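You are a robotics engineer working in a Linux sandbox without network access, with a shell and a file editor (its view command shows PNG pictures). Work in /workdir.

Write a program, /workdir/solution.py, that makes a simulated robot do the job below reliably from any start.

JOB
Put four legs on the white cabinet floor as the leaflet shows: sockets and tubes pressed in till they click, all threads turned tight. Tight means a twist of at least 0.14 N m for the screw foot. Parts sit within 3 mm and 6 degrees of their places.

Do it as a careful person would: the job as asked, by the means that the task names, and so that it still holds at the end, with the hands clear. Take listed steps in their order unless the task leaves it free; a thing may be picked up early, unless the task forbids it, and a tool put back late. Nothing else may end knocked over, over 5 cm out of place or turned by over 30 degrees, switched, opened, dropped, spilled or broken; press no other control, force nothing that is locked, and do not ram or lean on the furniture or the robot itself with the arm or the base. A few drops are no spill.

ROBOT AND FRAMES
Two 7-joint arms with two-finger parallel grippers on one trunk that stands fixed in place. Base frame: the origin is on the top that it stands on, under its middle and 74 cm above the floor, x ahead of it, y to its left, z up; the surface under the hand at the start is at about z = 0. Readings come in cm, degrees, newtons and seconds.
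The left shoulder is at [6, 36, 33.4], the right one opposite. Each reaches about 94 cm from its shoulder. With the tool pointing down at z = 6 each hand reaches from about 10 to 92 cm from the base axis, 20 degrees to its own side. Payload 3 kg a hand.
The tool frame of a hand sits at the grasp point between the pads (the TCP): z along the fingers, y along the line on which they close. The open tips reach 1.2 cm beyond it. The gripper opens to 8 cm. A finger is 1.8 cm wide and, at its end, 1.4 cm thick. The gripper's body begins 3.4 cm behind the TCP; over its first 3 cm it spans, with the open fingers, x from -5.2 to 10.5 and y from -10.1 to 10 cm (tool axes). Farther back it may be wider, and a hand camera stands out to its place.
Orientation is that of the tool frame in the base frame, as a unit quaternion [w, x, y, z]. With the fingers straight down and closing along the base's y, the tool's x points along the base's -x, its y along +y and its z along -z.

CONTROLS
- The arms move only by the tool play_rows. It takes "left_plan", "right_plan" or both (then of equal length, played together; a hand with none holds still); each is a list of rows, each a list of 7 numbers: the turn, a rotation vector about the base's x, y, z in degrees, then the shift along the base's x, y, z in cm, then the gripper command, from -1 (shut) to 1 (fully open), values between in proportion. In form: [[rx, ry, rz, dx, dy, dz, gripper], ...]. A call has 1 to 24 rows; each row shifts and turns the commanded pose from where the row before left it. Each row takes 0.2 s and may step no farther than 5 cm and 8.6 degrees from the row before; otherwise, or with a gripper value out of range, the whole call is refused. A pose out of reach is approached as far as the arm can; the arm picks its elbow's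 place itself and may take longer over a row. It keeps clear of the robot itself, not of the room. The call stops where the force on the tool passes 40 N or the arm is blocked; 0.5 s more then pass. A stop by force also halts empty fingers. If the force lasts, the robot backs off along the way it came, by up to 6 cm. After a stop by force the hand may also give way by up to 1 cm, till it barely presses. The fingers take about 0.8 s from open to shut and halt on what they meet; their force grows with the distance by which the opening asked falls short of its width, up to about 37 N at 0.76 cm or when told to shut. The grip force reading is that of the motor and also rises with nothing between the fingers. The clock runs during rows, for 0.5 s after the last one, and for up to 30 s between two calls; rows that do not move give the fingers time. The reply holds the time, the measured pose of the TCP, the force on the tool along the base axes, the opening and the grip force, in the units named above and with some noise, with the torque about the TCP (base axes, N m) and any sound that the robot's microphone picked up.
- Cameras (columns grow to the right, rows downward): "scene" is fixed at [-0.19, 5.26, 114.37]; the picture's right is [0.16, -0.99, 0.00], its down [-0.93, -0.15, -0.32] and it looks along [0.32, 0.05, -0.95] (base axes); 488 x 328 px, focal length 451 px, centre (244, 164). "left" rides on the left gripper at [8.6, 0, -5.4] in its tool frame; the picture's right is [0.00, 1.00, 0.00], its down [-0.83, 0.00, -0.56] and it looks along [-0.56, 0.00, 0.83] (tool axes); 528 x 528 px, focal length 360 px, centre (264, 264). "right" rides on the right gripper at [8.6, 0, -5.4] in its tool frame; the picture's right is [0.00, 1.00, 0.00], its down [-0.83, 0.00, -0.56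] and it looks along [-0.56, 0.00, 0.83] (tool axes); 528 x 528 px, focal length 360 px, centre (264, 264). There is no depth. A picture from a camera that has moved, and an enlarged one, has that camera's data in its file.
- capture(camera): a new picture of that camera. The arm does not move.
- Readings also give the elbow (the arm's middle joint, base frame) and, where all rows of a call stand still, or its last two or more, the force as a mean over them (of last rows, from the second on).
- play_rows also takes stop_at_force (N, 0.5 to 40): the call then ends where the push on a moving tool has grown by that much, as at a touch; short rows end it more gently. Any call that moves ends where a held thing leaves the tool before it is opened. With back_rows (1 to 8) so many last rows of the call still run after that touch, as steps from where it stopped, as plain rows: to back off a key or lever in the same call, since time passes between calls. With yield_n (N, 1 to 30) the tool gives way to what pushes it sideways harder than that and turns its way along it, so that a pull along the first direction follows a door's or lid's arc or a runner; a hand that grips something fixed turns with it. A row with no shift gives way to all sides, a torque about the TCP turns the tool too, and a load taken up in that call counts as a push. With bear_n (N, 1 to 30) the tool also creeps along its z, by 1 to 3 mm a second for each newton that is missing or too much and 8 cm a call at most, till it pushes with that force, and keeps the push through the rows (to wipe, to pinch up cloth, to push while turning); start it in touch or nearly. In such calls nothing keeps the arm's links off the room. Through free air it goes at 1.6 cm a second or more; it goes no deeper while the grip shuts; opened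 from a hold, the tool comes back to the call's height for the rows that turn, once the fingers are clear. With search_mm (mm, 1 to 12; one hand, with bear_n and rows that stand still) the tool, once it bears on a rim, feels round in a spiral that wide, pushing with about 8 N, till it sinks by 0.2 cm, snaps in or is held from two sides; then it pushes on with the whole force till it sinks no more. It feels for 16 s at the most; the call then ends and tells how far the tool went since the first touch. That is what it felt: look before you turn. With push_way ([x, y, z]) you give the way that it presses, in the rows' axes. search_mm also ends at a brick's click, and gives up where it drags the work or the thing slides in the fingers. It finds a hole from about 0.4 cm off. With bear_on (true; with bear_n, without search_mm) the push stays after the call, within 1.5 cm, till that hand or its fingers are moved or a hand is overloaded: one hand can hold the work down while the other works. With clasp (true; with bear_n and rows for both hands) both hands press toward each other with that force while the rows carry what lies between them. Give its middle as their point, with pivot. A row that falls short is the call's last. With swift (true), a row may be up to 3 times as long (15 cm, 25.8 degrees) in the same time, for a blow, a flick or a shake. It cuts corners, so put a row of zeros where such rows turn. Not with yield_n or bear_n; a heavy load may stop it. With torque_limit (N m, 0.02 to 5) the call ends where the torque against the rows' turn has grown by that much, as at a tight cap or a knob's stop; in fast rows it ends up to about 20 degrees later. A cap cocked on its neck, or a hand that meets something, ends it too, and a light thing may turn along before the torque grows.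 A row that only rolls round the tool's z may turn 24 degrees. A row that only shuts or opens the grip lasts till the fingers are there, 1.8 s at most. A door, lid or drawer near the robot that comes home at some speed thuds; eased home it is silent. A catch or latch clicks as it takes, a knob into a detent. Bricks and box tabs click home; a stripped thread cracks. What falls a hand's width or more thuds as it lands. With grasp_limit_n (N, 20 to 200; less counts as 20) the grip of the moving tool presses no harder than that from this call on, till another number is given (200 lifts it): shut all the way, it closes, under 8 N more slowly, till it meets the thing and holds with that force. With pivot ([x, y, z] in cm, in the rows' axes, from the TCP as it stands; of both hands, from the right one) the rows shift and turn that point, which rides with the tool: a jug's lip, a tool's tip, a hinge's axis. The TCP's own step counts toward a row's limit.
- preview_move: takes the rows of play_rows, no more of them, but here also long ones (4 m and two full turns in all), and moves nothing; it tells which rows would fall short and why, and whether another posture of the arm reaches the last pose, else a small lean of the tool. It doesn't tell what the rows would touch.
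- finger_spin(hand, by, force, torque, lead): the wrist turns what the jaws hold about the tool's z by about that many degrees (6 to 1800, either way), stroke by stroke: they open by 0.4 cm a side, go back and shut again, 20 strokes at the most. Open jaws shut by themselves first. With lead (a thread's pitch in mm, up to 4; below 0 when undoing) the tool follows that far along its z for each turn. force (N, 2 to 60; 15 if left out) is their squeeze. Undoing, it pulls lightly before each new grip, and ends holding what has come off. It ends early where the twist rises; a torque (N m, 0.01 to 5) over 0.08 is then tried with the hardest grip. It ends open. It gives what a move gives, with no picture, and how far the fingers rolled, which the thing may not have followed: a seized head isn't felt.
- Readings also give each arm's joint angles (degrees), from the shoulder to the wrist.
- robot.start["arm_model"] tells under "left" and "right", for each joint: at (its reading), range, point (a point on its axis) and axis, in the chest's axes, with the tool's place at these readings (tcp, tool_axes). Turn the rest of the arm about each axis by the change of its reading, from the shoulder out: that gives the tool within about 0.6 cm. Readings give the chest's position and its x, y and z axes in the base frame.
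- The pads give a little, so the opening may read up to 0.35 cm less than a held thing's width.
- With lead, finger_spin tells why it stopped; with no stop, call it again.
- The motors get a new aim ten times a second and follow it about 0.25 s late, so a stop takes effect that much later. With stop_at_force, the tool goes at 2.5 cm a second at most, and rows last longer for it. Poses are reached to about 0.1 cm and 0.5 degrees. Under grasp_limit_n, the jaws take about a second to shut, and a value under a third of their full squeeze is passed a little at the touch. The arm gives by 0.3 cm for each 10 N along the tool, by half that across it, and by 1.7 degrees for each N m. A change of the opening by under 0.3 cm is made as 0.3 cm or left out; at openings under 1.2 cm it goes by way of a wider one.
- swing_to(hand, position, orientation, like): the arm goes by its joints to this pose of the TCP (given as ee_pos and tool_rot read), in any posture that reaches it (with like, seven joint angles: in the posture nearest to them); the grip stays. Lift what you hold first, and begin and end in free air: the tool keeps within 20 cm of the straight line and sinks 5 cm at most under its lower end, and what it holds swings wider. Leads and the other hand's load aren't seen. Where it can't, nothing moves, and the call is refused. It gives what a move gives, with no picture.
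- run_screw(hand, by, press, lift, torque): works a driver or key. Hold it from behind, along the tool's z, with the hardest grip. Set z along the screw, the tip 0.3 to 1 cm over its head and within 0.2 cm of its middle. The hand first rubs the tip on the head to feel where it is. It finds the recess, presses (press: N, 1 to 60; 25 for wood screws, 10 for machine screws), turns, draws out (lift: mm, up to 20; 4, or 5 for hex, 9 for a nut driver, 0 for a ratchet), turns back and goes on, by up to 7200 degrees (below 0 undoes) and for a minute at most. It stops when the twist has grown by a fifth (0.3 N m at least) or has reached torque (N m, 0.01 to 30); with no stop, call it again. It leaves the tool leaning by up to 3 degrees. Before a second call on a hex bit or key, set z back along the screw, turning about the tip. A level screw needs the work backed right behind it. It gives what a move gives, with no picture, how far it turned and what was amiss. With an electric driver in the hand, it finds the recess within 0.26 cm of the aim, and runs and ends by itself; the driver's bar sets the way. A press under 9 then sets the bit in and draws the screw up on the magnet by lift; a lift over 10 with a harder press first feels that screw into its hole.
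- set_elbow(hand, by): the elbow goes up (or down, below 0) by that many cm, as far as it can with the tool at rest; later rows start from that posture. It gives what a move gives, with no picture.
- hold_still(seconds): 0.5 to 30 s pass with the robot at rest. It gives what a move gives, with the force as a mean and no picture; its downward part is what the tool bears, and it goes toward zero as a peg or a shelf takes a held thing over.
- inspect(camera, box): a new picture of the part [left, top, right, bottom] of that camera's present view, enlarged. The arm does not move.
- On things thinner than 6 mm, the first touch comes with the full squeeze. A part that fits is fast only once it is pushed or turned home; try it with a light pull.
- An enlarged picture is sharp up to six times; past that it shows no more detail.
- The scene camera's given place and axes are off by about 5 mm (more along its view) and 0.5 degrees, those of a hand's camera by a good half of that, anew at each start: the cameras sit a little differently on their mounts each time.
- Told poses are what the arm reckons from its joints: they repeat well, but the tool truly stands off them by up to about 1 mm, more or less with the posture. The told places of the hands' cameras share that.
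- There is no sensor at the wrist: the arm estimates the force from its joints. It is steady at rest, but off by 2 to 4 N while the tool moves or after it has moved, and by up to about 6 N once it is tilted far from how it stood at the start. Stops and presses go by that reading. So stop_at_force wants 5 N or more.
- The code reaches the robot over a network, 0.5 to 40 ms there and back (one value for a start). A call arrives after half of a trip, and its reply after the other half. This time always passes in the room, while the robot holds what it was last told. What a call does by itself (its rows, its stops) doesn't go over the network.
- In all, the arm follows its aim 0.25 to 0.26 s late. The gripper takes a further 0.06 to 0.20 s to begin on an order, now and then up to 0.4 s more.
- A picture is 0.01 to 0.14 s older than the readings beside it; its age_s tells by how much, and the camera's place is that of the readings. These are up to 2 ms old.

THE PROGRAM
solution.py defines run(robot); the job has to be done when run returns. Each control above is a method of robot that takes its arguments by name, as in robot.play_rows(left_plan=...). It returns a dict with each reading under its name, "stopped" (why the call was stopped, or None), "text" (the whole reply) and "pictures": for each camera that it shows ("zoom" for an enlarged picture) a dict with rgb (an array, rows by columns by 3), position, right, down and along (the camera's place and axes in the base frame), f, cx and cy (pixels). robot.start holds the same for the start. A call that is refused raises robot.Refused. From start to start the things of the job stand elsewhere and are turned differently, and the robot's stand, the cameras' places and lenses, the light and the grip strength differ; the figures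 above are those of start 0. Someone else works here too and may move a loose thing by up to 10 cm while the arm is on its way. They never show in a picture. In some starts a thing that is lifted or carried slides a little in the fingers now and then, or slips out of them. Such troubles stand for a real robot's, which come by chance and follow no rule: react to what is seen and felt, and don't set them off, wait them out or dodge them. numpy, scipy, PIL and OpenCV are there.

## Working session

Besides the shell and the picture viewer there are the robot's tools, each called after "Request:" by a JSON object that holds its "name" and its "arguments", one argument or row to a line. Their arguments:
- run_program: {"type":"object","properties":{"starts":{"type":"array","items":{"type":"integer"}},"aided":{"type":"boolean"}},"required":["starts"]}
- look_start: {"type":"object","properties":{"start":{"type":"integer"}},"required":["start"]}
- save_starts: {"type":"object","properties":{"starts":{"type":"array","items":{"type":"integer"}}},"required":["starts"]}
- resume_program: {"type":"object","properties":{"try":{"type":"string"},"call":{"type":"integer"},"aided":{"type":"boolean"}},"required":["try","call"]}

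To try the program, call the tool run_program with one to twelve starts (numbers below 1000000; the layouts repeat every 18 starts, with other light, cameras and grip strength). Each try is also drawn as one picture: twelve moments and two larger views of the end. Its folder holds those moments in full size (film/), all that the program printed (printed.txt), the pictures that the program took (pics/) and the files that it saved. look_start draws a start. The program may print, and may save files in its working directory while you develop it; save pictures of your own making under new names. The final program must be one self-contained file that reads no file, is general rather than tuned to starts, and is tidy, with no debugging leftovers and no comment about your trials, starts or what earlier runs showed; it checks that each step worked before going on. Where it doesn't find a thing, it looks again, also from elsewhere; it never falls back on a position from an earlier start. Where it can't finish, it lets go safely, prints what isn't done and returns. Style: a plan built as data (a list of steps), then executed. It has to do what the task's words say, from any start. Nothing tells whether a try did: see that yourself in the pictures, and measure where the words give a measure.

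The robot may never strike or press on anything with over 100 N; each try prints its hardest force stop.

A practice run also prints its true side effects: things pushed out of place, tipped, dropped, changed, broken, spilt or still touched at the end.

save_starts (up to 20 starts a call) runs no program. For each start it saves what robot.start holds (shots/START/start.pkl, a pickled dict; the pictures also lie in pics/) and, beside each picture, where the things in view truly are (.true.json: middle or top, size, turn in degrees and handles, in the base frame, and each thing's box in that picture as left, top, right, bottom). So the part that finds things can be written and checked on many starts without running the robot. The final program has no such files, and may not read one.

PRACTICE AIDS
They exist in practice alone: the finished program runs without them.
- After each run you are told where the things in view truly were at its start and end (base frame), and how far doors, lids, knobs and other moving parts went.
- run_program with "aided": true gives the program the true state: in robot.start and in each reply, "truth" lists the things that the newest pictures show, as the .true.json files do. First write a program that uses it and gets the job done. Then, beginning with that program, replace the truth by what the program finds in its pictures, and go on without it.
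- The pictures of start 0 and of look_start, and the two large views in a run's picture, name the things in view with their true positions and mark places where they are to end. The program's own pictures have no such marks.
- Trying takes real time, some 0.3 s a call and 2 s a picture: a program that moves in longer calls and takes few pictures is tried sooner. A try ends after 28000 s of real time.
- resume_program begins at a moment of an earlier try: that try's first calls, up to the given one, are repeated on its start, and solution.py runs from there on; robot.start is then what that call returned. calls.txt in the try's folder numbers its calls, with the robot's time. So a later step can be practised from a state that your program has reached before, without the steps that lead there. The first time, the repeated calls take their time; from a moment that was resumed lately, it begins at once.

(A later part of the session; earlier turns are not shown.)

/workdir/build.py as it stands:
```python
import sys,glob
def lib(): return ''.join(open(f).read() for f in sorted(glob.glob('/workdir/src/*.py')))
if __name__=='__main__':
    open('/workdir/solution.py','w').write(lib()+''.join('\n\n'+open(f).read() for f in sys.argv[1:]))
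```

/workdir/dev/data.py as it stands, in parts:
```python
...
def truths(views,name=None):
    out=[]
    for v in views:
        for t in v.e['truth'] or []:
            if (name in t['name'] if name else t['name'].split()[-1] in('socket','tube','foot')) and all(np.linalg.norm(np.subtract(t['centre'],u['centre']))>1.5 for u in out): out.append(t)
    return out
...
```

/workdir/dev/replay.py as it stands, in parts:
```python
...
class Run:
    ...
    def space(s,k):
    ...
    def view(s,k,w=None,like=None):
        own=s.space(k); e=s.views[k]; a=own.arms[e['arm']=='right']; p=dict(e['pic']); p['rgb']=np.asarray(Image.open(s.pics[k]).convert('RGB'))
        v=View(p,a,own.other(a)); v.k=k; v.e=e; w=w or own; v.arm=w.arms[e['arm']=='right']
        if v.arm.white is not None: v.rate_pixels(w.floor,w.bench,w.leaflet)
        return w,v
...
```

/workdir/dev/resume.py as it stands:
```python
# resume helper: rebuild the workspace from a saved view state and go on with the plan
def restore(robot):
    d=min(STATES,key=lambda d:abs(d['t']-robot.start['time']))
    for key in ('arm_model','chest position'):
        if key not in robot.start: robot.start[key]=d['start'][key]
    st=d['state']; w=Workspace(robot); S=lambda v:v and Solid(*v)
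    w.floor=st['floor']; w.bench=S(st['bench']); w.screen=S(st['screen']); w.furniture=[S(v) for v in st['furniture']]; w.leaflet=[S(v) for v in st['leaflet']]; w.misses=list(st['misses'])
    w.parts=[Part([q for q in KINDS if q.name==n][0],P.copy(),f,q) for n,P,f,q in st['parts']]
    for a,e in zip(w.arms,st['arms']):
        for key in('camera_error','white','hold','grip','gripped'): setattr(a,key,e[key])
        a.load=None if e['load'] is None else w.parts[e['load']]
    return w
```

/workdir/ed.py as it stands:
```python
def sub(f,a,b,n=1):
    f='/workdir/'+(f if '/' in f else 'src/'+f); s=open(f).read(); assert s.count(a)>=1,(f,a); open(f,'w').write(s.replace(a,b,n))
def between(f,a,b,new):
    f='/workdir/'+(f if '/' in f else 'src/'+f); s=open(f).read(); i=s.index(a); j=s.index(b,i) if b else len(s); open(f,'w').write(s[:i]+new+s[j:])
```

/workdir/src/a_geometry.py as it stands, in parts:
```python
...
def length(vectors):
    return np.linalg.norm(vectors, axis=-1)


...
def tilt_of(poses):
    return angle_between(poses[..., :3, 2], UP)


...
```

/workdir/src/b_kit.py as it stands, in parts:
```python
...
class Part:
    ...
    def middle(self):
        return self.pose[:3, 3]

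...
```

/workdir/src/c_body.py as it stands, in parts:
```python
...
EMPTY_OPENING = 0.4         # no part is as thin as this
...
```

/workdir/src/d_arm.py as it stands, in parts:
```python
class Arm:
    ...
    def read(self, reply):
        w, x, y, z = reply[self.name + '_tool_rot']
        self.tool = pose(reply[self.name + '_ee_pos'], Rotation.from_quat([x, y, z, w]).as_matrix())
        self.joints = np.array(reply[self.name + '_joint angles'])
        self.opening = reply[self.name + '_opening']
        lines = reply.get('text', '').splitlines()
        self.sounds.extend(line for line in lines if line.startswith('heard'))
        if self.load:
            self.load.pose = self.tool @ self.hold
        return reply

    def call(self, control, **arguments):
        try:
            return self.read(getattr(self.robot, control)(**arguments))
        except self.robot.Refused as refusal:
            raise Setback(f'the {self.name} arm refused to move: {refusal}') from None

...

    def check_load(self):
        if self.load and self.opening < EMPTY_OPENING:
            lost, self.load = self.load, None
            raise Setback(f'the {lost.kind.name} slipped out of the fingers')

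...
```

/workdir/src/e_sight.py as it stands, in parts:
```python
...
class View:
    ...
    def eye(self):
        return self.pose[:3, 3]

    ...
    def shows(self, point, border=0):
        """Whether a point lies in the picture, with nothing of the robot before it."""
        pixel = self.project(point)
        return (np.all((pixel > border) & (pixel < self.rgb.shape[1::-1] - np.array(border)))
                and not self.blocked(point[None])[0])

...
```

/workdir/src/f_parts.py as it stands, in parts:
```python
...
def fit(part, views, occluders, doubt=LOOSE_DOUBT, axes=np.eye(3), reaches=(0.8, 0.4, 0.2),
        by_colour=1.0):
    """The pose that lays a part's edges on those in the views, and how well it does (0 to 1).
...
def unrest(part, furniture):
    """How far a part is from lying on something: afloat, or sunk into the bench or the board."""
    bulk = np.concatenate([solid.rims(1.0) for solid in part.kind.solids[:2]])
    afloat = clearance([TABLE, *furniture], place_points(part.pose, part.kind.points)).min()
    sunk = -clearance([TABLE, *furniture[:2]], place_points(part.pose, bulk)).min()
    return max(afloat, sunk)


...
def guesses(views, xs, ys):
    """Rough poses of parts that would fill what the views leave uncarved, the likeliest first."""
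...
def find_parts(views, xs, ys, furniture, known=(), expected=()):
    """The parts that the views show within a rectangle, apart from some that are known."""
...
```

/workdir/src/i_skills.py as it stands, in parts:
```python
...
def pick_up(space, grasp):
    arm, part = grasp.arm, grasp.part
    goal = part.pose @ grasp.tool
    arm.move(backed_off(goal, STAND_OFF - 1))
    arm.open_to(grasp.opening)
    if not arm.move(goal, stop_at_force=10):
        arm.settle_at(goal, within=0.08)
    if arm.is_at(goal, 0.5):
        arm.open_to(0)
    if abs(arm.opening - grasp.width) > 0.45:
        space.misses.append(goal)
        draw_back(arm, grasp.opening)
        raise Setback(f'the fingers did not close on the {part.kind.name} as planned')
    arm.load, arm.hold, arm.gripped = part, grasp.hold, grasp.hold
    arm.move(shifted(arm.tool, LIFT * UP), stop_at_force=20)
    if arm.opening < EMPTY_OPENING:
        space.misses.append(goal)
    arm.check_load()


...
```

```bash
cd /workdir && cp -r src src_bak060 && python - <<'E'
from ed import *
sub('src/d_arm.py',"""        self.opening = reply[self.name + '_opening']
""","""        self.opening = reply[self.name + '_opening']
        self.stopped = reply.get('stopped') or ''
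""")
sub('src/d_arm.py',"""    def check_load(self):
        if self.load and self.opening < EMPTY_OPENING:
""","""    def is_empty(self):
        \"\"\"Whether the fingers are shut on nothing; after a slip they need a moment for that.\"\"\"
        if 'left the tool' in self.stopped:
            self.call('hold_still', seconds=1)
        return self.opening < EMPTY_OPENING

    def check_load(self):
        if self.load and self.is_empty():
""")
sub('src/i_skills.py',"""    if arm.opening < EMPTY_OPENING:
        space.misses.append(goal)
""","""    if arm.is_empty():
        space.misses.append(goal)
""")
E
diff -r src src_bak060; cat src/f_parts.py; cat t_glare2.py
```

```text
diff -r src/d_arm.py src_bak060/d_arm.py
25d24
<         self.stopped = reply.get('stopped') or ''
100,105d98
<     def is_empty(self):
<         """Whether the fingers are shut on nothing; after a slip they need a moment for that."""
<         if 'left the tool' in self.stopped:
<             self.call('hold_still', seconds=1)
<         return self.opening < EMPTY_OPENING
< 
107c100
<         if self.load and self.is_empty():
---
>         if self.load and self.opening < EMPTY_OPENING:
diff -r src/i_skills.py src_bak060/i_skills.py
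104c104
<     if arm.is_empty():
---
>     if arm.opening < EMPTY_OPENING:


# --------------------------------------------------------------------------------------------
# Finding the parts
# --------------------------------------------------------------------------------------------

VOXEL = 0.5
LOOSE_DOUBT = np.array([1.0, 1.0, 1.0, 0.25, 0.25, 0.25])   # cm and radians


def visible_edges(kind, eye):
    """Points on the edges that an eye can see, each with its edge's direction and its outside."""
    found = []
    for points, normals in kind.edges:
        facing = np.sum((eye - points) * normals, axis=2)
        for level, way in ((-1, 1), (0, -1))[:len(points)]:
            end_on = way * (eye[2] - points[level, 0, 2]) > 0
            seen = end_on | (facing[level] > 0) & (len(points) > 1)
            ring, out = points[level, seen], normals[level, seen]
            found.append((ring, np.cross(UP, out), out + way * UP))
        grazed = facing[0] * np.roll(facing[0], -1) < 0
        for first in np.flatnonzero(grazed) if len(points) > 2 else ():
            pair = [first, (first + 1) % facing.shape[1]]
            shares = np.abs(facing[0, pair[::-1]]) / np.abs(facing[0, pair]).sum()
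            line, out = shares @ points[1:-1, pair], shares @ normals[1:-1, pair]
            found.append((line, np.tile(UP, (len(line), 1)), out))
    points, along, outside = (np.concatenate(column) for column in zip(*found))
    seen = ~hidden(points, eye, kind.solids + kind.ribs)
    if kind.bore and eye[2] > (top := kind.mouths[0][1]):
        at_top = points + (eye - points) * (top - points[:, 2:]) / (eye[2] - points[:, 2:])
        seen |= length([points[:, :2], at_top[:, :2]]).max(0) < kind.bore + 0.01
    return points[seen], along[seen], outside[seen]


class Outline:
    """The edges of a part as one view should show them."""

    def __init__(self, part, view, occluders):
        self.view = view
        eye = (view.eye - part.middle) @ part.pose[:3, :3]
        points, along, outside = visible_edges(part.kind, eye)
        across = unit(np.cross(along, points - eye))
        across *= np.sign(np.sum(across * outside, 1, keepdims=True))
        placed = place_points(part.pose, points)
        pixels = view.project(placed)
        seen = (np.all((pixels > 3) & (pixels < np.array(view.rgb.shape[1::-1]) - 4), axis=1)
                & ~view.blocked(placed, occluders))
        self.points, self.across = points[seen], across[seen]
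        self.lengths = EDGE_SPACING * length(np.cross(along, unit(points - eye)))[seen]
        beyond = eye + 2 * (self.points + 0.15 * self.across - eye)
        self.outer = ~hidden(beyond, eye, part.kind.solids)
        self.dark = self.outer & part.kind.dark
        self.scale = view.focal / length(eye)       # pixels to a cm

    def match(self, where, reach):
        """Seek each edge across its direction.

        The answer holds the normal of the plane through the eye and the edge that was found,
        how plain that edge is, how far off it lies, and whether it parts a part from ground.
        """
        view, points = self.view, place_points(where, self.points)
        across = self.across @ where[:3, :3].T
        pixels = view.project(points)
        ways = unit(view.project(points + 0.05 * across) - pixels)
        pixel = max(1.0, self.scale / 25)
        count = int(np.ceil(2 * max(reach * self.scale / pixel, 1.5))) + 1
        offsets = pixel / 2 * np.arange(-count - 3, count + 4)
        lines = pixels[:, None] + offsets[:, None] * ways[:, None]
        colours, rating = sample(view.colours, lines), sample(view.rating, lines)
        contrast = (length(colours[:, 4:-2] - colours[:, 2:-4])
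                    / np.sqrt(colours[:, 3:-3].mean(2) + 0.03))
        parting = np.clip((rating[:, :-6] - rating[:, 6:]) / 2, 0, 1) * self.dark[:, None]
        strength = (np.minimum(contrast, 0.3) + 0.3 * contrast) * (0.3 + parting) + 0.08 * parting
        offsets = offsets[3:-3]
        peaks = (strength[:, 1:-1] >= strength[:, :-2]) & (strength[:, 1:-1] > strength[:, 2:])
        liked = peaks * strength[:, 1:-1] * np.exp(-(offsets[1:-1] / offsets[-1]) ** 2)
        best, rows = np.argmax(liked, axis=1) + 1, np.arange(len(points))
        before, top, after = (strength[rows, best + step] for step in (-1, 0, 1))
        lean = np.clip((after - before) / (2 * top - before - after + 1e-6), -1, 1)
        found = offsets[best] + pixel / 4 * lean
        edge = pixels + found[:, None] * ways
        planes = unit(np.cross(view.rays(edge), view.rays(edge + ways[:, ::-1] * [1, -1])))
        plain = np.clip(top / 0.1 - 0.15, 0, 1) * peaks[rows, best - 1]
        return planes, plain * np.where(self.outer, 1, 0.5), found / self.scale, parting[rows, best]


def fit(part, views, occluders, doubt=LOOSE_DOUBT, axes=np.eye(3), reaches=(0.8, 0.4, 0.2),
        by_colour=1.0):
    """The pose that lays a part's edges on those in the views, and how well it does (0 to 1).

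    The doubt tells how far the present pose may be off, along and about the given axes. A round
    part keeps its turn about its own axis. The colour of the ground counts by the given share.
    """
    fitted, change = Part(part.kind, part.pose), np.zeros(6)
    occluders = [solid for solid in occluders if solid.distance(part.middle) < 14]
    for reach in reaches:
        outlines = [Outline(fitted, view, occluders) for view in views]
        outlines = [outline for outline in outlines if len(outline.points) > 10]
        if not outlines:
            return part.pose, 0.0
        for _ in range(3):
            spin = np.append(np.zeros(3), 1000 * part.kind.round * fitted.pose[:3, 2] @ axes)
            rows, gaps = [np.diag(1 / doubt), [spin]], [change / doubt, [0]]
            for outline in outlines:
                planes, plain, off, _ = outline.match(fitted.pose, reach)
                points = place_points(fitted.pose, outline.points)
                noise = np.hypot(1 / outline.scale, 0.04)
                weights = np.sqrt(plain / 4 / (1 + (off / max(noise, reach / 3)) ** 2)) / noise
                levers = np.cross(points - fitted.middle, planes)
                rows.append(weights[:, None] * np.concatenate([planes @ axes, levers @ axes], 1))
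                gaps.append(weights * np.sum(planes * (points - outline.view.eye), 1))
            step = -np.linalg.lstsq(np.concatenate(rows), np.concatenate(gaps))[0]
            change += step
            turned = Rotation.from_rotvec(axes @ step[3:]).as_matrix() @ fitted.pose[:3, :3]
            fitted.pose = pose(fitted.middle + axes @ step[:3], turned)
    return fitted.pose, agreement(fitted.pose, outlines, by_colour)


def best_fits(kind, views, occluders, starts, doubt, reaches, axes=np.eye(3)):
    """Fits by edges alone from each of some starts, the best first."""
    fits = [fit(Part(kind, start), views, occluders, doubt, axes, reaches, by_colour=0)
            for start in starts]
    return sorted(fits, key=lambda found: -found[1])


def agreement(where, outlines, by_colour):
    """The share of a part's outer edge that the views bear out, with a bonus for inner edges."""
    support = total = 0
    for outline in outlines:
        _, plain, off, parting = outline.match(where, 0.2)
        pixels = outline.view.project(place_points(where, outline.points - 0.3 * outline.across))
        telling, inside = (sample(image, pixels) * by_colour
                           for image in (outline.view.telling, outline.view.filling))
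        found = plain * np.exp(-(off / np.hypot(1.3 / outline.scale, 0.08)) ** 2)
        unclear = outline.outer * (by_colour - telling)
        weights = outline.scale * outline.lengths * (1 - 0.7 * unclear)
        outer = found * (1 - 0.6 * telling * (1 - parting)) + np.minimum(inside, 0) / 2
        support += weights @ np.where(outline.outer, outer, found - 0.06)
        total += weights @ outline.outer
    return support / (total + 30)


def unrest(part, furniture):
    """How far a part is from lying on something: afloat, or sunk into the bench or the board."""
    bulk = np.concatenate([solid.rims(1.0) for solid in part.kind.solids[:2]])
    afloat = clearance([TABLE, *furniture], place_points(part.pose, part.kind.points)).min()
    sunk = -clearance([TABLE, *furniture[:2]], place_points(part.pose, bulk)).min()
    return max(afloat, sunk)


def grounded(part):
    """A part's pose, put right down on the bench or the board if it all but lies there.

    On the board the holders may bear it up a little, as they do with an upright part.
    """
    lowest = place_points(part.pose, part.kind.points)[:, 2].min()
    for level, doubt in ((0, 0.7), (BOARD_HEIGHT, 0.25 if tilt_of(part.pose) > 10 else 0)):
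        if abs(lowest - level) < doubt:
            return shifted(part.pose, (level - lowest) * UP)
    return part.pose


def resting_rotations(kind, tilt):
    """The ways in which a part may be turned while it lies at some tilt, flat or propped up."""
    yaws = turn(UP, np.arange(0.0, 360, 15))
    if tilt % 180 == 0:
        return yaws[:1 if kind.round else 12] @ turn(X, tilt)
    spins = [0.0] if kind.round or tilt > 45 else [0.0, 60.0, 120.0]
    return (yaws[:, None] @ turn(X, tilt) @ turn(UP, spins)).reshape(-1, 3, 3)


def footprint(kind, rotation):
    """Voxels that a part fills, as many beside it that it leaves free, and its middle's height."""
    solids = [solid.moved(pose(rotation=rotation)) for solid in kind.solids]
    lowest = (kind.points @ rotation[2]).min()
    steps = np.array(list(itertools.product(range(-11, 12), range(-11, 12), range(1, 17))))
    gaps = clearance(solids, steps * VOXEL + lowest * UP, reach=2).reshape(23, 23, 16)
    nearest, level = gaps.min(2).ravel(), gaps.argmin(2).ravel()
    columns = steps.reshape(-1, 16, 3)[np.arange(len(level)), level]
    filled = steps[np.abs(gaps.ravel() + 0.1) < 0.22]
    free = columns[np.abs(nearest - 0.75) < 0.25]
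    return [rows[np.linspace(0, len(rows) - 1, 48).astype(int)] for rows in (filled, free)], -lowest


@functools.cache
def footprints(kind):
    """For each way of resting: its tilt, rotation, voxels, and the height of the part's middle."""
    rows = [(tilt, rotation, *footprint(kind, rotation))
            for tilt in kind.rests for rotation in resting_rotations(kind, tilt)]
    return [np.array(column) for column in zip(*rows)]


def carve(views, grid):
    """How surely each voxel is filled (-1 to 1): what two views look past is empty.

    Where many views tell, the most doubtful one is left out, for glare may mislead it.
    """
    lowest = np.ones((3,) + grid.shape[:-1], np.float32)
    count = np.zeros(grid.shape[:-1], np.float32)
    for view in views:
        pixels = view.project(grid)
        telling = sample(view.telling, pixels)
        rating = sample(view.filling, pixels) + 1 - telling
        lowest = np.minimum(lowest, [rating, *np.maximum(rating, lowest[:2])])
        count += telling
    surely = np.select([count > 4.5, count > 2.5], [lowest[1:].mean(0), lowest[:2].mean(0)],
                       lowest[0])
    return np.minimum(surely, np.clip(count - 0.9, -0.3, 1))


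def guesses(views, xs, ys):
    """Rough poses of parts that would fill what the views leave uncarved, the likeliest first."""
    rim = np.array([-11, 11]) * VOXEL
    plan = level_grid(xs + rim, ys + rim, 0, VOXEL).astype(np.float32)
    grid = plan[:, :, None] + (np.arange(24)[:, None] * VOXEL * UP).astype(np.float32)
    filled = np.concatenate([carve(views, slab) for slab in np.array_split(grid, 16)])
    solid_enough = cv2.blur(filled, (3, 3))[..., 2:14].max(2) > 0.3
    seeds = np.argwhere(solid_enough[11:-11, 11:-11]) + 11
    levels = np.round(np.array([0, BOARD_HEIGHT, FLOOR_HEIGHT]) / VOXEL).astype(int)
    seeds = np.array([(*seed, level) for seed in seeds for level in levels], int).reshape(-1, 3)
    strides = np.array(filled.strides) // filled.itemsize
    places, starts, found = grid[tuple(seeds.T)], (seeds @ strides)[:, None, None], []
    for kind in KINDS if len(seeds) else ():
        tilts, rotations, voxels, heights = footprints(kind)
        scores = np.array([filled.ravel()[starts + shape @ strides].mean(2) @ [0.6, -0.4]
                           for shape in voxels])
        while (best := scores.max()) > 0.35:
            near = length((places - places[np.argmax(scores.max(0))])[:, :2]) < 3
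            for tilt in np.repeat(kind.rests, 2):
                running = scores * np.outer(tilts == tilt, near)
                shape, seed = np.unravel_index(np.argmax(running), scores.shape)
                if tilts[shape] == tilt and near[seed] and scores[shape, seed] > best - 0.35:
                    where = pose(places[seed] + heights[shape] * UP, rotations[shape])
                    found.append(Part(kind, where, quality=scores[shape, seed]))
                scores[np.ix_((tilts == tilt) & alike(kind, rotations, rotations[shape]), near)] = 0
            scores[:, near] = 0
    return unbeaten(found, by=0.35, within=3.5)


def unbeaten(parts, by, within):
    """Those of some rival guesses that have no far better one close by."""
    return [part for part in parts if not any(
        other.quality > part.quality + by and length(other.middle - part.middle) < within
        for other in parts)]


def alike(kind, rotations, other, within=33):
    """Whether a part looks much the same when turned in these ways as in another."""
    long_side = angle_between(rotations[..., 0], other[:, 0])
    return ((angle_between(rotations[..., 2], other[:, 2]) < within)
            & (kind.round | (np.minimum(long_side, 180 - long_side) < within)))


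def overlap(part, other):
    """Whether two parts claim the same room, other than by standing one in the other."""
    apart = np.abs(part.middle - other.middle)
    if apart.max() > 10 or other.fitted and apart[:2].max() < 0.7 and apart[2] > 3:
        return False
    return any(clearance(two.solids(), place_points(one.pose, one.kind.points * 0.6)).min() < 0
               for one, two in ((part, other), (other, part)))


def find_parts(views, xs, ys, furniture, known=(), expected=()):
    """The parts that the views show within a rectangle, apart from some that are known."""
    occluders = furniture + [solid for part in known for solid in part.solids()]

    def refine(part, **options):
        showing = sorted((view for view in views if view.shows(part.middle)),
                         key=lambda view: length(view.eye - part.middle))
        part.pose, quality = fit(part, showing[:4], occluders, **options)
        part.quality = quality - 0.3 * max(0, unrest(part, occluders) - 0.3)

    rough = guesses(views, xs, ys) + [Part(part.kind, part.pose) for part in expected]
    rough = [part for part in rough if all(length(part.middle - one.middle) >= 2 for one in known)]
    for part in rough:
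        refine(part, reaches=(0.8,))
    rough = unbeaten(rough, by=0.3, within=3)
    for part in rough:
        refine(part, reaches=(0.5, 0.25))
    found = []
    for part in sorted(rough, key=lambda part: -part.quality):
        if part.quality > 0.25 and not any(overlap(part, other) for other in [*found, *known]):
            found.append(part)
    return found
"""t_glare2.py runs|0|1 variants.. : first surveys against the truth"""
import re
exec(open('dev/replay.py').read())
import inspect, textwrap
NEW=View.rate_pixels; SRC=open('src_bak052/e_sight.py').read(); i=SRC.index('    def rate_pixels'); j=SRC.index('    def blue_at'); OWN=textwrap.dedent(SRC[i:j])
def variant(a,b,c,gain,sig):
    s=OWN.replace("    rating = ((np.interp(light, [0.2, 0.55, 0.85, 1.1], [0.2, 0.11, 0, -0.04]) - warmth)",
f"""    lv = (self.spots(floor[2, 3], 1) - floor[:3, 3]) @ floor[:3, :2]
    bleached = (light > 1.1) & (np.abs(lv) < BOARD.high[:2]).all(2) & ~(np.abs(lv) < FLOOR.half[:2]).all(2)
    k = int({sig} * self.focal / self.eye[2]) * 2 + 1
    glare = np.minimum(1, {gain} * cv2.blur(bleached.astype(np.float32), (k, k)))
    warmth = warmth - glare * np.interp(light, [0.2, 0.55, 0.85, 1.2], [{a}, {b}, {c}, 0])
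    rating = ((np.interp(light, [0.2, 0.55, 0.85, 1.1], [0.2, 0.11, 0, -0.04]) - warmth)""")
    assert s!=OWN
    return s
def use(var):
    if var=='new': View.rate_pixels=NEW; return
    d={}; exec(OWN if var=='own' else variant(*map(float,var.split(','))),globals(),d); View.rate_pixels=d['rate_pixels']
G=pickle.load(open('glare.pkl','rb'))
if __name__=='__main__':
  runs=[n for n in sorted(G,key=G.get,reverse=True) if G[n]>0.01]
  runs=runs[int(sys.argv[1])::2] if sys.argv[1] in '01' else sys.argv[1].split(',')
  for name in runs:
    r=Run(name); n=next(k for k,v in enumerate(r.views) if v['state']['parts']); w=r.space(n); print(name)
    for var in sys.argv[2:]:
        use(var); vs=[r.view(k,w)[1] for k in range(1,n)]; ts=truths(vs)
        t0=time.time(); xs,ys,_=np.transpose([w.bench.low,w.bench.high]); ps=find_parts(vs,xs,ys,w.furniture)
        ok=lambda p,t:p.kind.name in t['name'] and np.linalg.norm(p.middle-t['centre'])<1.2 and abs(tilt_of(p.pose)-t['tilt'])<20
        miss=[(t['name'][-4:],t['centre'],t['tilt']) for t in ts if not any(ok(p,t) for p in ps)]
        false=[(p.kind.name,p.middle.round(1).tolist(),round(tilt_of(p.pose)),round(float(p.quality),2)) for p in ps if not any(ok(p,t) for t in ts)]
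        print('   %-24s %d %.0fs q %s %s %s'%(var,len(ps),time.time()-t0,np.sort([p.quality for p in ps if any(ok(p,t) for t in ts)])[:5],miss and 'MISS %s'%miss or '',false and 'FALSE %s'%false or ''),flush=True)
```

```bash
cd /workdir && cat > t_324.py <<'E'
exec(open('dev/replay.py').read())
r=Run('060_start324'); n=next(k for k,v in enumerate(r.views) if v['state']['parts']); w=r.space(n)
vs=[r.view(k,w)[1] for k in range(1,n)]; ts=truths(vs)
xs,ys,_=np.transpose([w.bench.low,w.bench.high]); print(w.bench.low,w.bench.high)
t=min(ts,key=lambda t:np.linalg.norm(np.array(t['centre'])[:2]-[47.2,-27])); print(t)
c=np.array(t['centre'])
print([ (k,v.arm.name,v.eye.round(),bool(v.shows(c))) for k,v in enumerate(vs) if v.shows(c)])
g=[p for p in guesses(vs,xs,ys) if length(p.middle-c)<6]
for p in g:
    print(p.kind.name,p.middle.round(1),round(tilt_of(p.pose)),round(float(p.quality),2),end=' -> ')
    showing=sorted((v for v in vs if v.shows(p.middle)),key=lambda v:length(v.eye-p.middle))
    for re in ((0.8,),(0.5,0.25)):
        p.pose,q=fit(p,showing[:4],w.furniture,reaches=re); print(p.middle.round(1),round(tilt_of(p.pose)),'q%.2f unrest %.2f'%(q,unrest(p,w.furniture)),end=' | ')
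    print()
print([(p.kind.name,p.middle.round(1),round(float(p.quality),2)) for p in find_parts(vs,xs,ys,w.furniture)])
E
OMP_NUM_THREADS=1 python t_324.py
```

```text
[ -7.39 -48.1  -46.7 ] [77.82 71.55  0.  ]
{'name': 'screw foot', 'centre': [47.2, -27.0, 3.8], 'size': [5.2, 5.2, 4.6], 'yaw': 122.0, 'tilt': 0, 'foot_top_z': [1.5, 6.1]}
[(9, 'right', array([51.,  2., 51.]), True), (10, 'right', array([ 50., -16.,  51.]), True), (11, 'right', array([ 56., -26.,  51.]), True), (12, 'right', array([ 34., -14.,  46.]), True), (13, 'right', array([ 24., -16.,  51.]), True)]
socket [ 47.1 -27.6   3.6] 0 0.45 -> [ 47.1 -27.6   4. ] 10 q-0.32 unrest -0.74 | [ 47.1 -27.6   4. ] 15 q-0.31 unrest -0.53 | 
socket [ 47.1 -27.1   5.6] 0 0.44 -> [ 47.1 -27.3   5. ] 3 q-0.33 unrest 0.06 | [ 47.2 -27.5   4.3] 7 q-0.27 unrest -0.25 | 
socket [ 47.1 -26.6   4.7] 25 0.54 -> [ 47.  -26.6   4.8] 32 q-0.20 unrest 0.02 | [ 47.  -26.6   4.6] 36 q-0.15 unrest 0.37 | 
socket [ 47.1 -27.1   4.7] 25 0.53 -> [ 47.6 -27.1   5.3] 32 q-0.32 unrest -0.27 | [ 47.7 -27.1   5.6] 34 q-0.22 unrest -0.08 | 
socket [ 47.1 -27.1   5.9] 104 0.55 -> [ 47.  -27.1   5.7] 106 q-0.22 unrest -0.39 | [ 46.9 -27.3   5.2] 108 q-0.18 unrest -0.33 | 
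socket [ 47.1 -26.6   5.9] 104 0.52 -> [ 47.3 -26.8   5.7] 106 q-0.12 unrest -0.52 | [ 47.4 -26.8   5.6] 108 q-0.12 unrest -0.74 | 
tube [ 47.1 -27.6   4. ] 0 0.7 -> [ 47.3 -27.6   3.3] 3 q0.14 unrest 2.36 | [ 47.6 -27.7   2.4] 8 q0.25 unrest 3.34 | 
tube [ 48.1 -25.6   5.2] 90 0.4 -> [ 48.2 -25.5   5.1] 89 q-0.10 unrest 0.56 | [ 48.2 -25.6   5.1] 86 q-0.13 unrest 0.70 | 
tube [ 46.1 -25.6   5.2] 90 0.4 -> [ 46.1 -25.5   5.3] 84 q-0.08 unrest 0.61 | [ 46.1 -25.4   5.4] 83 q-0.07 unrest 0.71 | 
tube [ 47.1 -27.1   4. ] 180 0.73 -> [ 46.8 -26.9   4.5] 179 q0.12 unrest 1.08 | [ 46.6 -26.8   4.6] 179 q0.15 unrest 0.95 | 
foot [ 47.6 -27.1   3.7] 0 0.73 -> [ 47.  -27.4   3.8] 9 q0.18 unrest 0.00 | [ 46.9 -27.3   3.6] 8 q0.23 unrest 0.22 | 
foot [ 48.1 -27.1   5.3] 64 0.75 -> [ 48.  -27.1   4.9] 53 q0.07 unrest 0.62 | [ 48.  -27.3   4.2] 45 q0.21 unrest 0.31 | 
foot [ 46.1 -27.1   5.3] 64 0.74 -> [ 46.2 -27.4   5.3] 55 q0.05 unrest 0.59 | [ 46.2 -27.5   5.3] 51 q0.11 unrest 0.69 | 
foot [ 48.1 -27.1   6. ] 90 0.69 -> [ 47.9 -27.1   6.2] 85 q0.01 unrest 0.75 | [ 47.8 -27.    6.3] 85 q0.02 unrest 0.87 | 
foot [ 47.1 -28.1   6. ] 90 0.67 -> [ 47.1 -28.    5.5] 78 q0.02 unrest 0.15 | [ 47.1 -28.    5.6] 75 q0.00 unrest 0.34 | 
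foot [ 47.1 -27.6   5.8] 180 0.69 -> [ 47.  -27.2   6.5] 175 q0.22 unrest 0.66 | [ 47.1 -27.2   6.3] 176 q0.25 unrest 0.43 | 
foot [ 45.1 -27.1   5.3] 64 0.47 -> [ 45.8 -27.2   4.5] 52 q0.05 unrest 0.34 | [ 46.  -27.4   4.2] 45 q0.13 unrest 0.21 | 
foot [ 45.1 -27.1   6. ] 90 0.48 -> [ 45.2 -27.1   5.8] 90 q-0.03 unrest 0.59 | [ 45.2 -27.2   5.7] 92 q-0.03 unrest 0.59 | 
[('socket', array([30.7, 54.7,  3.5]), 0.9), ('socket', array([28.1, 36.4,  3.7]), 0.87), ('tube', array([ 37.8, -30.9,   3.3]), 0.77), ('socket', array([ 28. , -12.6,   3.9]), 0.75), ('tube', array([49.5, 52.2,  3.4]), 0.7), ('foot', array([50.4, 44.5,  3.8]), 0.7), ('socket', array([ 21.5, -31.6,   2.8]), 0.64), ('tube', array([35.2, -8.2,  3.2]), 0.59), ('foot', array([49.8, -8.7,  3.9]), 0.56), ('foot', array([46.7, 36.3,  3.8]), 0.52), ('tube', array([39.8, 41.1,  3.3]), 0.47)]
```

```bash
cd /workdir && grep -h "SLID" runs/0[4-6]*/log.txt | cut -c1-220 | head -60; grep -c "look_at_load ->" runs/0[4-6]*/log.txt | awk -F: '{s+=$2} END {print s}'
```

```text
1194.0     look_at_load -> SLID v94 moved 1.53 hold [-0.05  0.    3.26] axis [ 0.01  0.03 -1.  ] q0.79 err [ 0.1  -0.13  0.  ] tilt 1.7/2 (0.3s cpu)
 383.2     look_at_load -> SLID v47 moved 0.85 hold [-0.68  0.    3.05] axis [ 0.26 -0.01 -0.96] q0.83 err [-0.03  0.07  0.01] tilt 0.7/0 (0.4s cpu)
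1396.0     look_at_load -> SLID v136 moved 0.29 hold [0.81 0.   1.63] axis [-0.44 -0.01 -0.9 ] q0.82 err [0.11 0.08 0.07] tilt 3.8/4 (0.5s cpu)
 439.4     look_at_load -> SLID v53 moved 0.34 hold [ 0.59  0.   -0.27] axis [ 0.86  0.02 -0.51] q0.66 err [ 0.05  0.04 -0.16] tilt 1.3/2 (0.4s cpu)
 812.5     look_at_load -> SLID v76 moved 0.38 hold [-0.21  0.    1.77] axis [ 0.18  0.01 -0.98] q0.99 err [-0.04 -0.08  0.  ] tilt 4.8/5 (0.4s cpu)
 418.7     look_at_load -> SLID v67 moved 5.77 hold [-0.8  -0.    0.24] axis [ 1.   -0.01  0.09] q0.98 err [ 0.13 -0.4   1.57] tilt 41.3/38 (1.1s cpu)
 424.6     look_at_load -> SLID v68 moved 4.10 hold [-1.09 -0.    1.06] axis [ 0.98  0.05 -0.18] q0.79 err [-0.22  0.36  1.39] tilt 88.3/54 (1.0s cpu)
 316.6    look_at_load -> SLID v41 moved 1.40 hold [ 0.28 -0.    1.75] axis [-0.33  0.   -0.95] q1.01 err [0.05 0.02 0.04] tilt 11.1/12 (1.4s cpu)
 729.9     look_at_load -> SLID v91 moved 2.88 hold [-1.07  0.   -0.55] axis [ 0.73  0.   -0.69] q0.57 err [-1.25  2.3   1.26] tilt 13.3/27 (0.4s cpu)
 821.5     look_at_load -> SLID v101 moved 1.44 hold [-0.71  0.    3.08] axis [ 0.23  0.   -0.97] q0.81 err [-0.04  0.02  0.  ] tilt 1.9/1 (0.3s cpu)
 551.2     look_at_load -> SLID v58 moved 2.53 hold [-3.17  0.    2.91] axis [ 0.85 -0.   -0.52] q0.91 err [ 0.61 -0.05  0.92] tilt 73.3/57 (0.4s cpu)
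 533.0    look_at_load -> SLID v64 moved 0.32 hold [-2.15  0.    1.47] axis [ 0.87 -0.01 -0.5 ] q0.82 err [ 0.06 -0.02 -0.18] tilt 0.4/0 (0.4s cpu)
 214.4    look_at_load -> SLID v31 moved 1.01 hold [-0.18  0.    1.63] axis [ 0.28  0.01 -0.96] q0.94 err [-0.07  0.03  0.03] tilt 1.0/1 (1.6s cpu)
 462.7    look_at_load -> SLID v55 moved 0.74 hold [-3.78  0.    1.44] axis [ 0.97 -0.01 -0.26] q0.90 err [ 0.02 -0.06 -0.29] tilt 0.9/0 (0.5s cpu)
 279.6     look_at_load -> SLID v37 moved 0.64 hold [-1.47 -0.    1.27] axis [ 0.99  0.02 -0.11] q1.09 err [ 0.05  0.07 -0.01] tilt 33.6/34 (1.2s cpu)
1329.4     look_at_load -> SLID v115 moved 0.27 hold [-0.39  0.    1.64] axis [ 0.21 -0.02 -0.98] q0.71 err [ 0.06 -0.01 -0.  ] tilt 3.0/2 (0.4s cpu)
 814.2     look_at_load -> SLID v99 moved 2.80 hold [2.04 0.   4.08] axis [ 0.49 -0.2   0.85] q0.22 err [0.4  0.68 0.12] tilt 105.0/104 (0.4s cpu)
 820.9     look_at_load -> SLID v100 moved 0.32 hold [1.89 0.   4.19] axis [ 0.48 -0.2   0.85] q0.28 err [-0.7   0.07  0.19] tilt 179.3/179 (0.4s cpu)
 536.2    look_at_load -> SLID v14 moved 0.64 hold [-1.14  0.    0.98] axis [ 0.99  0.   -0.16] q0.84 err [ 0.01 -0.03 -0.09] tilt 5.8/5 (0.4s cpu)
 305.0    look_at_load -> SLID v50 moved 0.82 hold [0.21 0.   1.57] axis [-0.15  0.   -0.99] q0.91 err [-0.04  0.02 -0.04] tilt 5.9/6 (1.8s cpu)
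 774.8    look_at_load -> SLID v128 moved 0.98 hold [ 0.17 -0.    1.5 ] axis [-0.1  -0.01 -0.99] q0.79 err [ 0.   -0.06  0.04] tilt 8.3/8 (1.3s cpu)
 784.6    look_at_load -> SLID v129 moved 1.90 hold [-0.35 -0.    1.66] axis [ 0.17  0.01 -0.99] q0.79 err [-0.06  0.05  0.03] tilt 15.9/16 (1.4s cpu)
 716.6    look_at_load -> SLID v94 moved 0.42 hold [-2.05  0.    1.21] axis [ 0.98 -0.   -0.18] q0.86 err [ 0.01 -0.   -0.01] tilt 4.2/4 (0.4s cpu)
1296.1     look_at_load -> SLID v178 moved 0.79 hold [2.63 0.   3.85] axis [0.74 0.08 0.66] q0.63 err [-0.37  0.12  0.05] tilt 86.7/86 (0.4s cpu)
 326.0     look_at_load -> SLID v42 moved 1.94 hold [0.27 0.   4.2 ] axis [-0.01  0.02 -1.  ] q0.89 err [-0.12 -0.13 -0.06] tilt 0.8/1 (0.3s cpu)
 442.7    look_at_load -> SLID v55 moved 1.10 hold [-0.05  0.    0.89] axis [ 0.98 -0.   -0.18] q1.00 err [-0.04 -0.02 -0.09] tilt 3.4/3 (0.4s cpu)
1268.8     look_at_load -> SLID v96 moved 2.06 hold [-1.76  0.    0.39] axis [-0.99 -0.    0.14] q0.90 err [ 0.14 -0.2   0.63] tilt 68.0/89 (0.3s cpu)
 257.8     look_at_load -> SLID v37 moved 1.79 hold [-1.64 -0.    1.84] axis [ 0.99 -0.01  0.12] q1.19 err [ 0.03 -0.03  0.01] tilt 47.2/48 (1.1s cpu)
1021.8     look_at_load -> SLID v146 moved 1.12 hold [2.17 0.   1.61] axis [-0.77 -0.04 -0.63] q0.48 err [-0.96 -1.77  0.42] tilt 9.5/38 (0.3s cpu)
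1024.3     look_at_load -> SLID v147 moved 3.85 hold [1.29 0.   3.49] axis [-0.45 -0.01 -0.89] q0.79 err [0.05 0.05 0.21] tilt 23.9/28 (0.4s cpu)
 123.4     look_at_load -> SLID v22 moved 0.67 hold [-0.5   0.    2.28] axis [ 0.26  0.   -0.96] q1.06 err [-0.17  0.03  0.1 ] tilt 0.4/0 (1.6s cpu)
1490.8    look_at_load -> SLID v144 moved 0.36 hold [0.91 0.   1.25] axis [-0.5   0.01 -0.86] q0.68 err [ 0.26 -0.11  0.17] tilt 0.8/0 (0.4s cpu)
 643.2     look_at_load -> SLID v78 moved 0.29 hold [2.08 0.   0.33] axis [-0.97  0.    0.23] q0.92 err [ 0.    0.04 -0.04] tilt 88.1/88 (0.4s cpu)
 533.5    look_at_load -> SLID v64 moved 1.77 hold [-2.33  0.    0.59] axis [ 0.95  0.   -0.3 ] q0.76 err [ 0.16 -0.73 -0.04] tilt 12.4/0 (0.4s cpu)
 327.9     look_at_load -> SLID v39 moved 1.66 hold [0.63 0.5  3.02] axis [-0.04 -1.   -0.09] q0.84 err [-0.13  0.04  0.09] tilt 98.8/99 (1.6s cpu)
 592.9    look_at_load -> SLID v65 moved 1.44 hold [0.16 0.   0.83] axis [ 0.99 -0.   -0.16] q1.00 err [ 0.01 -0.02 -0.02] tilt 4.7/4 (0.4s cpu)
 755.9     look_at_load -> SLID v79 moved 0.44 hold [-0.25  0.    1.83] axis [ 0.08 -0.02 -1.  ] q0.87 err [ 0.04  0.19 -0.08] tilt 4.9/5 (0.5s cpu)
1957
```

```bash
cd /workdir && awk 'length>100' src/*.py; python build.py dev/trace.py && python -m py_compile solution.py
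```

```text
(no output)
```

Request:
{"name": "run_program", "arguments": {
  "starts": [376,263],
  "aided": true
}}

```text
start 376: the program ran to its end; ended at 1437 s after 662 calls; force stops 0; side effects: none; picture: runs/061_start376/film.png
truly, at the start (base frame, cm): leg socket middle [28.0, 36.5, 3.8], turned -90.0 degrees; leg socket middle [28.0, 47.0, 3.8], turned -90.0 degrees; leg socket middle [18.0, -22.4, 2.8], turned 16.0 degrees; leg socket middle [30.8, -29.9, 2.9], turned -7.0 degrees; leg tube middle [38.0, 36.5, 5.6], turned -90.0 degrees; leg tube middle [63.5, 40.2, 1.7], turned 8.0 degrees; leg tube middle [38.0, -12.5, 5.6], turned -90.0 degrees; leg tube middle [39.2, -27.0, 3.2], turned 71.0 degrees; screw foot middle [45.2, 32.4, 3.8], turned -180.0 degrees; screw foot middle [49.2, 51.4, 3.8], turned 174.0 degrees; screw foot middle [46.7, -12.5, 3.8], turned -90.0 degrees; screw foot middle [48.1, -29.7, 3.8], turned 131.0 degrees; leg leaflet middle [65.4, 10.5, 13.3], turned -91.0 degrees; cabinet floor middle [33.7, 12.0, 2.4], turned -90.0 degrees; leg kit board middle [35.5, 12.0, 1.8], turned -90.0 degrees
truly, at the end (base frame, cm): leg socket middle [26.2, 23.5, 4.3], turned -90.0 degrees; leg socket middle [26.2, 0.5, 4.3], turned -90.0 degrees; leg socket middle [41.2, 23.5, 4.3], turned -90.0 degrees; leg socket middle [41.2, 0.5, 4.3], turned -90.0 degrees; leg tube middle [41.2, 23.5, 8.3], turned -121.0 degrees; leg tube middle [26.2, 0.5, 8.3], turned 19.0 degrees; leg tube middle [41.2, 0.5, 8.3], turned -75.0 degrees; leg tube middle [26.2, 23.5, 8.3], turned -73.0 degrees; screw foot middle [26.2, 0.5, 11.7], turned 150.0 degrees; screw foot middle [41.2, 23.5, 11.7], turned 160.0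 degrees; screw foot middle [41.2, 0.5, 11.7], turned -59.0 degrees; screw foot middle [26.2, 23.5, 11.7], turned 134.0 degrees
All four legs are fitted and tight.

start 263: the program ran to its end; ended at 1970 s after 979 calls; force stops 0; side effects: none; picture: runs/061_start263/film.png
truly, at the start (base frame, cm): leg socket middle [28.0, 26.5, 3.8], turned -90.0 degrees; leg socket middle [28.0, 37.0, 3.8], turned -90.0 degrees; leg socket middle [36.0, -41.7, 2.8], turned 42.0 degrees; leg socket middle [24.3, -35.5, 3.8], turned -143.0 degrees; leg tube middle [38.0, 26.5, 5.6], turned -90.0 degrees; leg tube middle [27.2, 45.3, 3.2], turned -170.0 degrees; leg tube middle [19.6, -20.2, 3.2], turned 116.0 degrees; screw foot middle [47.8, 32.9, 3.8], turned -146.0 degrees; screw foot middle [47.3, 54.7, 2.3], turned 173.0 degrees; screw foot middle [49.9, -26.9, 3.8], turned 22.0 degrees; screw foot middle [42.1, -30.8, 3.8], turned 93.0 degrees; leg leaflet middle [65.1, 2.4, 13.3], turned -89.0 degrees; leg kit board middle [35.5, 2.0, 1.8], turned -90.0 degrees; cabinet floor middle [33.7, 2.0, 2.4], turned -90.0 degrees
truly, at the end (base frame, cm): leg socket middle [41.2, -9.5, 4.3], turned -90.0 degrees; leg socket middle [26.2, 13.5, 4.3], turned -90.0 degrees; leg socket middle [41.2, 13.5, 4.3], turned 90.0 degrees; leg socket middle [26.2, -9.5, 4.3], turned 90.0 degrees; leg tube middle [41.2, -9.5, 8.3], turned -60.0 degrees; leg tube middle [26.2, 13.5, 8.3], turned -45.0 degrees; leg tube middle [26.2, -9.5, 8.3], turned -137.0 degrees; leg tube middle [41.2, 13.5, 8.3], turned 98.0 degrees; screw foot middle [41.2, -9.5, 11.7], turned -158.0 degrees; screw foot middle [26.2, -9.5, 11.7], turned -79.0 degrees; screw foot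 middle [26.2, 13.5, 11.7], turned 7.0 degrees; screw foot middle [41.2, 13.5, 11.7], turned -174.0 degrees
Setback in "press in the near right tube": a tube no longer lies where it was seen.
Setback in "press in the near right tube": the tube was not recognised in the fingers.
Setback in "screw in the far left foot": a foot no longer lies where it was seen.
All four legs are fitted and tight.
```

```bash
cd /workdir; grep -n "left the tool\|SETBACK\|SLID" runs/061_start376/log.txt runs/061_start263/log.txt | cut -c1-250; grep -B14 -A14 "not recognised in the fingers" runs/061_start263/log.txt | cut -c1-230
```

```text
runs/061_start376/log.txt:187:1008.0     look_at_load -> SLID v86 moved 0.28 hold [-0.33  0.    1.68] axis [ 0.19  0.01 -0.98] q0.62 err [-0.03  0.04  0.01] tilt 3.9/3 (0.4s cpu)
runs/061_start263/log.txt:65: 291.3     look_at_load -> SLID v37 moved 1.25 hold [1.19 0.   2.57] axis [-0.48 -0.   -0.88] q0.98 err [-0.02 -0.01  0.05] tilt 1.7/2 (1.4s cpu)
runs/061_start263/log.txt:80: 351.6     look_at_load -> SLID v43 moved 1.45 hold [0.09 0.   3.72] axis [-0.01  0.01 -1.  ] q0.74 err [0.11 0.04 0.1 ] tilt 1.0/1 (0.3s cpu)
runs/061_start263/log.txt:117: 504.5     SETBACK in recognise : a tube no longer lies where it was seen view 57 call 304
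runs/061_start263/log.txt:148: 794.5     look_at_load -> SLID v100 moved 2.67 hold [2.88 0.   0.38] axis [-0.7  -0.02 -0.71] q0.19 err [-0.05 -3.95 -0.49] tilt 15.8/52 (0.4s cpu)
runs/061_start263/log.txt:149: 797.1     look_at_load -> SLID v101 moved 1.25 hold [ 2.64  0.   -0.25] axis [-0.8  -0.04 -0.6 ] q0.21 err [-0.06 -4.21  1.26] tilt 8.7/37 (0.4s cpu)
runs/061_start263/log.txt:150: 799.6     look_at_load -> SLID v102 moved 2.29 hold [2.57 0.   0.3 ] axis [-0.49 -0.02 -0.87] q0.20 err [-0.05 -3.87  0.28] tilt 24.0/46 (0.4s cpu)
runs/061_start263/log.txt:151: 802.5      SETBACK in look_at_load : the tube was not recognised in the fingers view 103 call 476
runs/061_start263/log.txt:153: 804.8     SETBACK in look_at_load : the tube was not recognised in the fingers view 104 call 479
runs/061_start263/log.txt:201:1172.0     SETBACK in recognise : a foot no longer lies where it was seen view 139 call 650
            foot [ 42.05 -31.11   3.42] t8 q0.48
            foot [47.77 33.34  3.54] t13 q0.46
            tube [ 0.36 -8.79  2.49] t95 q0.43 (5.8s cpu)
 692.4    next_grasp -> right tube [ 0.36 -8.79  2.49] t95 q0.43 ASIDE c15.5 w3.0 z-3.2 s-0.0 p-120 slant29 o6.0 (4.9s cpu)
 732.7    recognise -> (np.False_, [97, 98], 'tube [ 0.17 -8.87  1.75] t91 q0.63', 'err [ 0.17 -0.07  0.05] tilt 91.3/90', 'last 0.66') (0.3s cpu)
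 743.4    recognise -> (np.True_, [97, 98, 99], 'tube [ 0.17 -8.88  1.73] t91 q0.63', 'err [ 0.17 -0.08  0.03] tilt 91.0/90', 'last 0.67') (0.5s cpu)
 743.4   pick_up right tube [ 0.17 -8.88  1.73] t91 q0.63 ASIDE c13.7 w3.4 z3.1 s0.0 p-60 slant31 o6.5
 750.6    shut o3.36
 753.9   pick_up -> o3.29 (0.0s cpu)
 753.9   lay_aside 
 753.9     REFUSED [  12.  -25.   66.  161. -142.  -17.   14.] [-28.  -2.  68. 152. -79.  11. -40.]
 794.5     look_at_load -> SLID v100 moved 2.67 hold [2.88 0.   0.38] axis [-0.7  -0.02 -0.71] q0.19 err [-0.05 -3.95 -0.49] tilt 15.8/52 (0.4s cpu)
 797.1     look_at_load -> SLID v101 moved 1.25 hold [ 2.64  0.   -0.25] axis [-0.8  -0.04 -0.6 ] q0.21 err [-0.06 -4.21  1.26] tilt 8.7/37 (0.4s cpu)
 799.6     look_at_load -> SLID v102 moved 2.29 hold [2.57 0.   0.3 ] axis [-0.49 -0.02 -0.87] q0.20 err [-0.05 -3.87  0.28] tilt 24.0/46 (0.4s cpu)
 802.5      SETBACK in look_at_load : the tube was not recognised in the fingers view 103 call 476
 802.5  lay_aside 
 804.8     SETBACK in look_at_load : the tube was not recognised in the fingers view 104 call 479
 807.5  . play_r [6] [ 59.95 -37.94   7.64] F [-1.   1.5  0.9] o3.29 ['stopped in row 3 (right hand): felt']
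 807.5  let go tube [ 60.   -40.03   6.12] t0 q0.63 tool [ 59.95 -37.94   7.64]
 811.7  survey 
 870.7   FLOOR  q [1.07 1.07 0.47] xy 0.10 z 0.08 at [33.79  1.94  3.34] tilt 0.2 legs [41.3  -9.56  3.35] [41.29 13.44  3.3 ] [26.29 13.44  3.33] [26.3  -9.56  3.38]
 870.7   note_parts -> views [105, 106, 107, 108, 109, 110, 111, 112, 113, 114, 115, 116, 117, 118, 119, 120, 121, 122]
            foot [47.39 54.78  2.38] t178 q0.71
            foot [ 42.34 -30.95   3.6 ] t2 q0.54
            tube [ 60.1  -40.94   2.24] t94 q0.52
            foot [ 48.18 -30.71   6.01] t175 q0.48
            foot [47.73 32.87  3.36] t3 q0.48 (7.3s cpu)
 870.7  fit_part ======== tube [ -7.5 -11.5   0. ] call 538
 870.7    next_grasp -> right tube [ 60.1  -40.94   2.24] t94 q0.52 fit c4.9 w3.4 z3.1 s0.0 p75 slant19 o5.6 (0.5s cpu)
 901.4    recognise -> (np.False_, [123, 124], 'tube [ 60.29 -40.89   1.73] t91 q0.62', 'err [0.19 0.11 0.03] tilt 91.0/90', 'last 0.70') (0.4s cpu)
 906.2    recognise -> (np.True_, [123, 124, 125], 'tube [ 60.32 -41.09   1.68] t90 q0.62', 'err [ 0.22 -0.09 -0.02] tilt 90.3/90', 'last 0.83') (0.4s cpu)
```

```bash
cd /workdir && cat mkresume.py; ls dev; sed -n 440,456p runs/060_start376/calls.txt | cut -c1-200
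```

```text
"""mkresume.py body.py RUN:VIEW ... : solution.py that restores the state at a view and runs body(space)"""
import sys,pickle,base64,build,glob
body=sys.argv[1]; states=[]
for a in sys.argv[2:]:
    run,k=a.split(':'); d=pickle.load(open(sorted(glob.glob('runs/*'+run))[-1]+'/trace.pkl','rb')); v=d['views'][int(k)]
    states.append(dict(start={a:d['start'][a] for a in('arm_model','chest position')},state=v['state'],t=v['t'])); print(run,'resume at call',v['n'],'t',v['t'])
blob=base64.b64encode(pickle.dumps(states)).decode()
src=build.lib()+'\nimport pickle,base64\nSTATES=pickle.loads(base64.b64decode(%r))\n'%blob+open('dev/resume.py').read()+open(body).read()+'''
def run(robot):
    body(restore(robot))
'''+open('dev/trace.py').read()
open('solution.py','w').write(src)
base0.py
body1.py
body_rest.py
brk.py
collect.py
data.py
fake.py
fold.py
kin0.py
lift.py
pic.py
replay.py
resume.py
shake.py
short.py
speed.py
trace.py
wall.py
worlds.pkl
x1.py
440 728.1 s capture
441 732.3 s swing_to
442 734.3 s swing_to
443 735.5 s swing_to
444 736.7 s play_rows
445 737.7 s hold_still
446 737.7 s capture
447 739.2 s play_rows
448 740.1 s play_rows
449 743.0 s play_rows
450 744.7 s play_rows
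451 746.5 s play_rows
452 748.9 s swing_to
453 749.9 s swing_to
454 751.8 s swing_to
455 752.9 s hold_still
456 752.9 s capture
```

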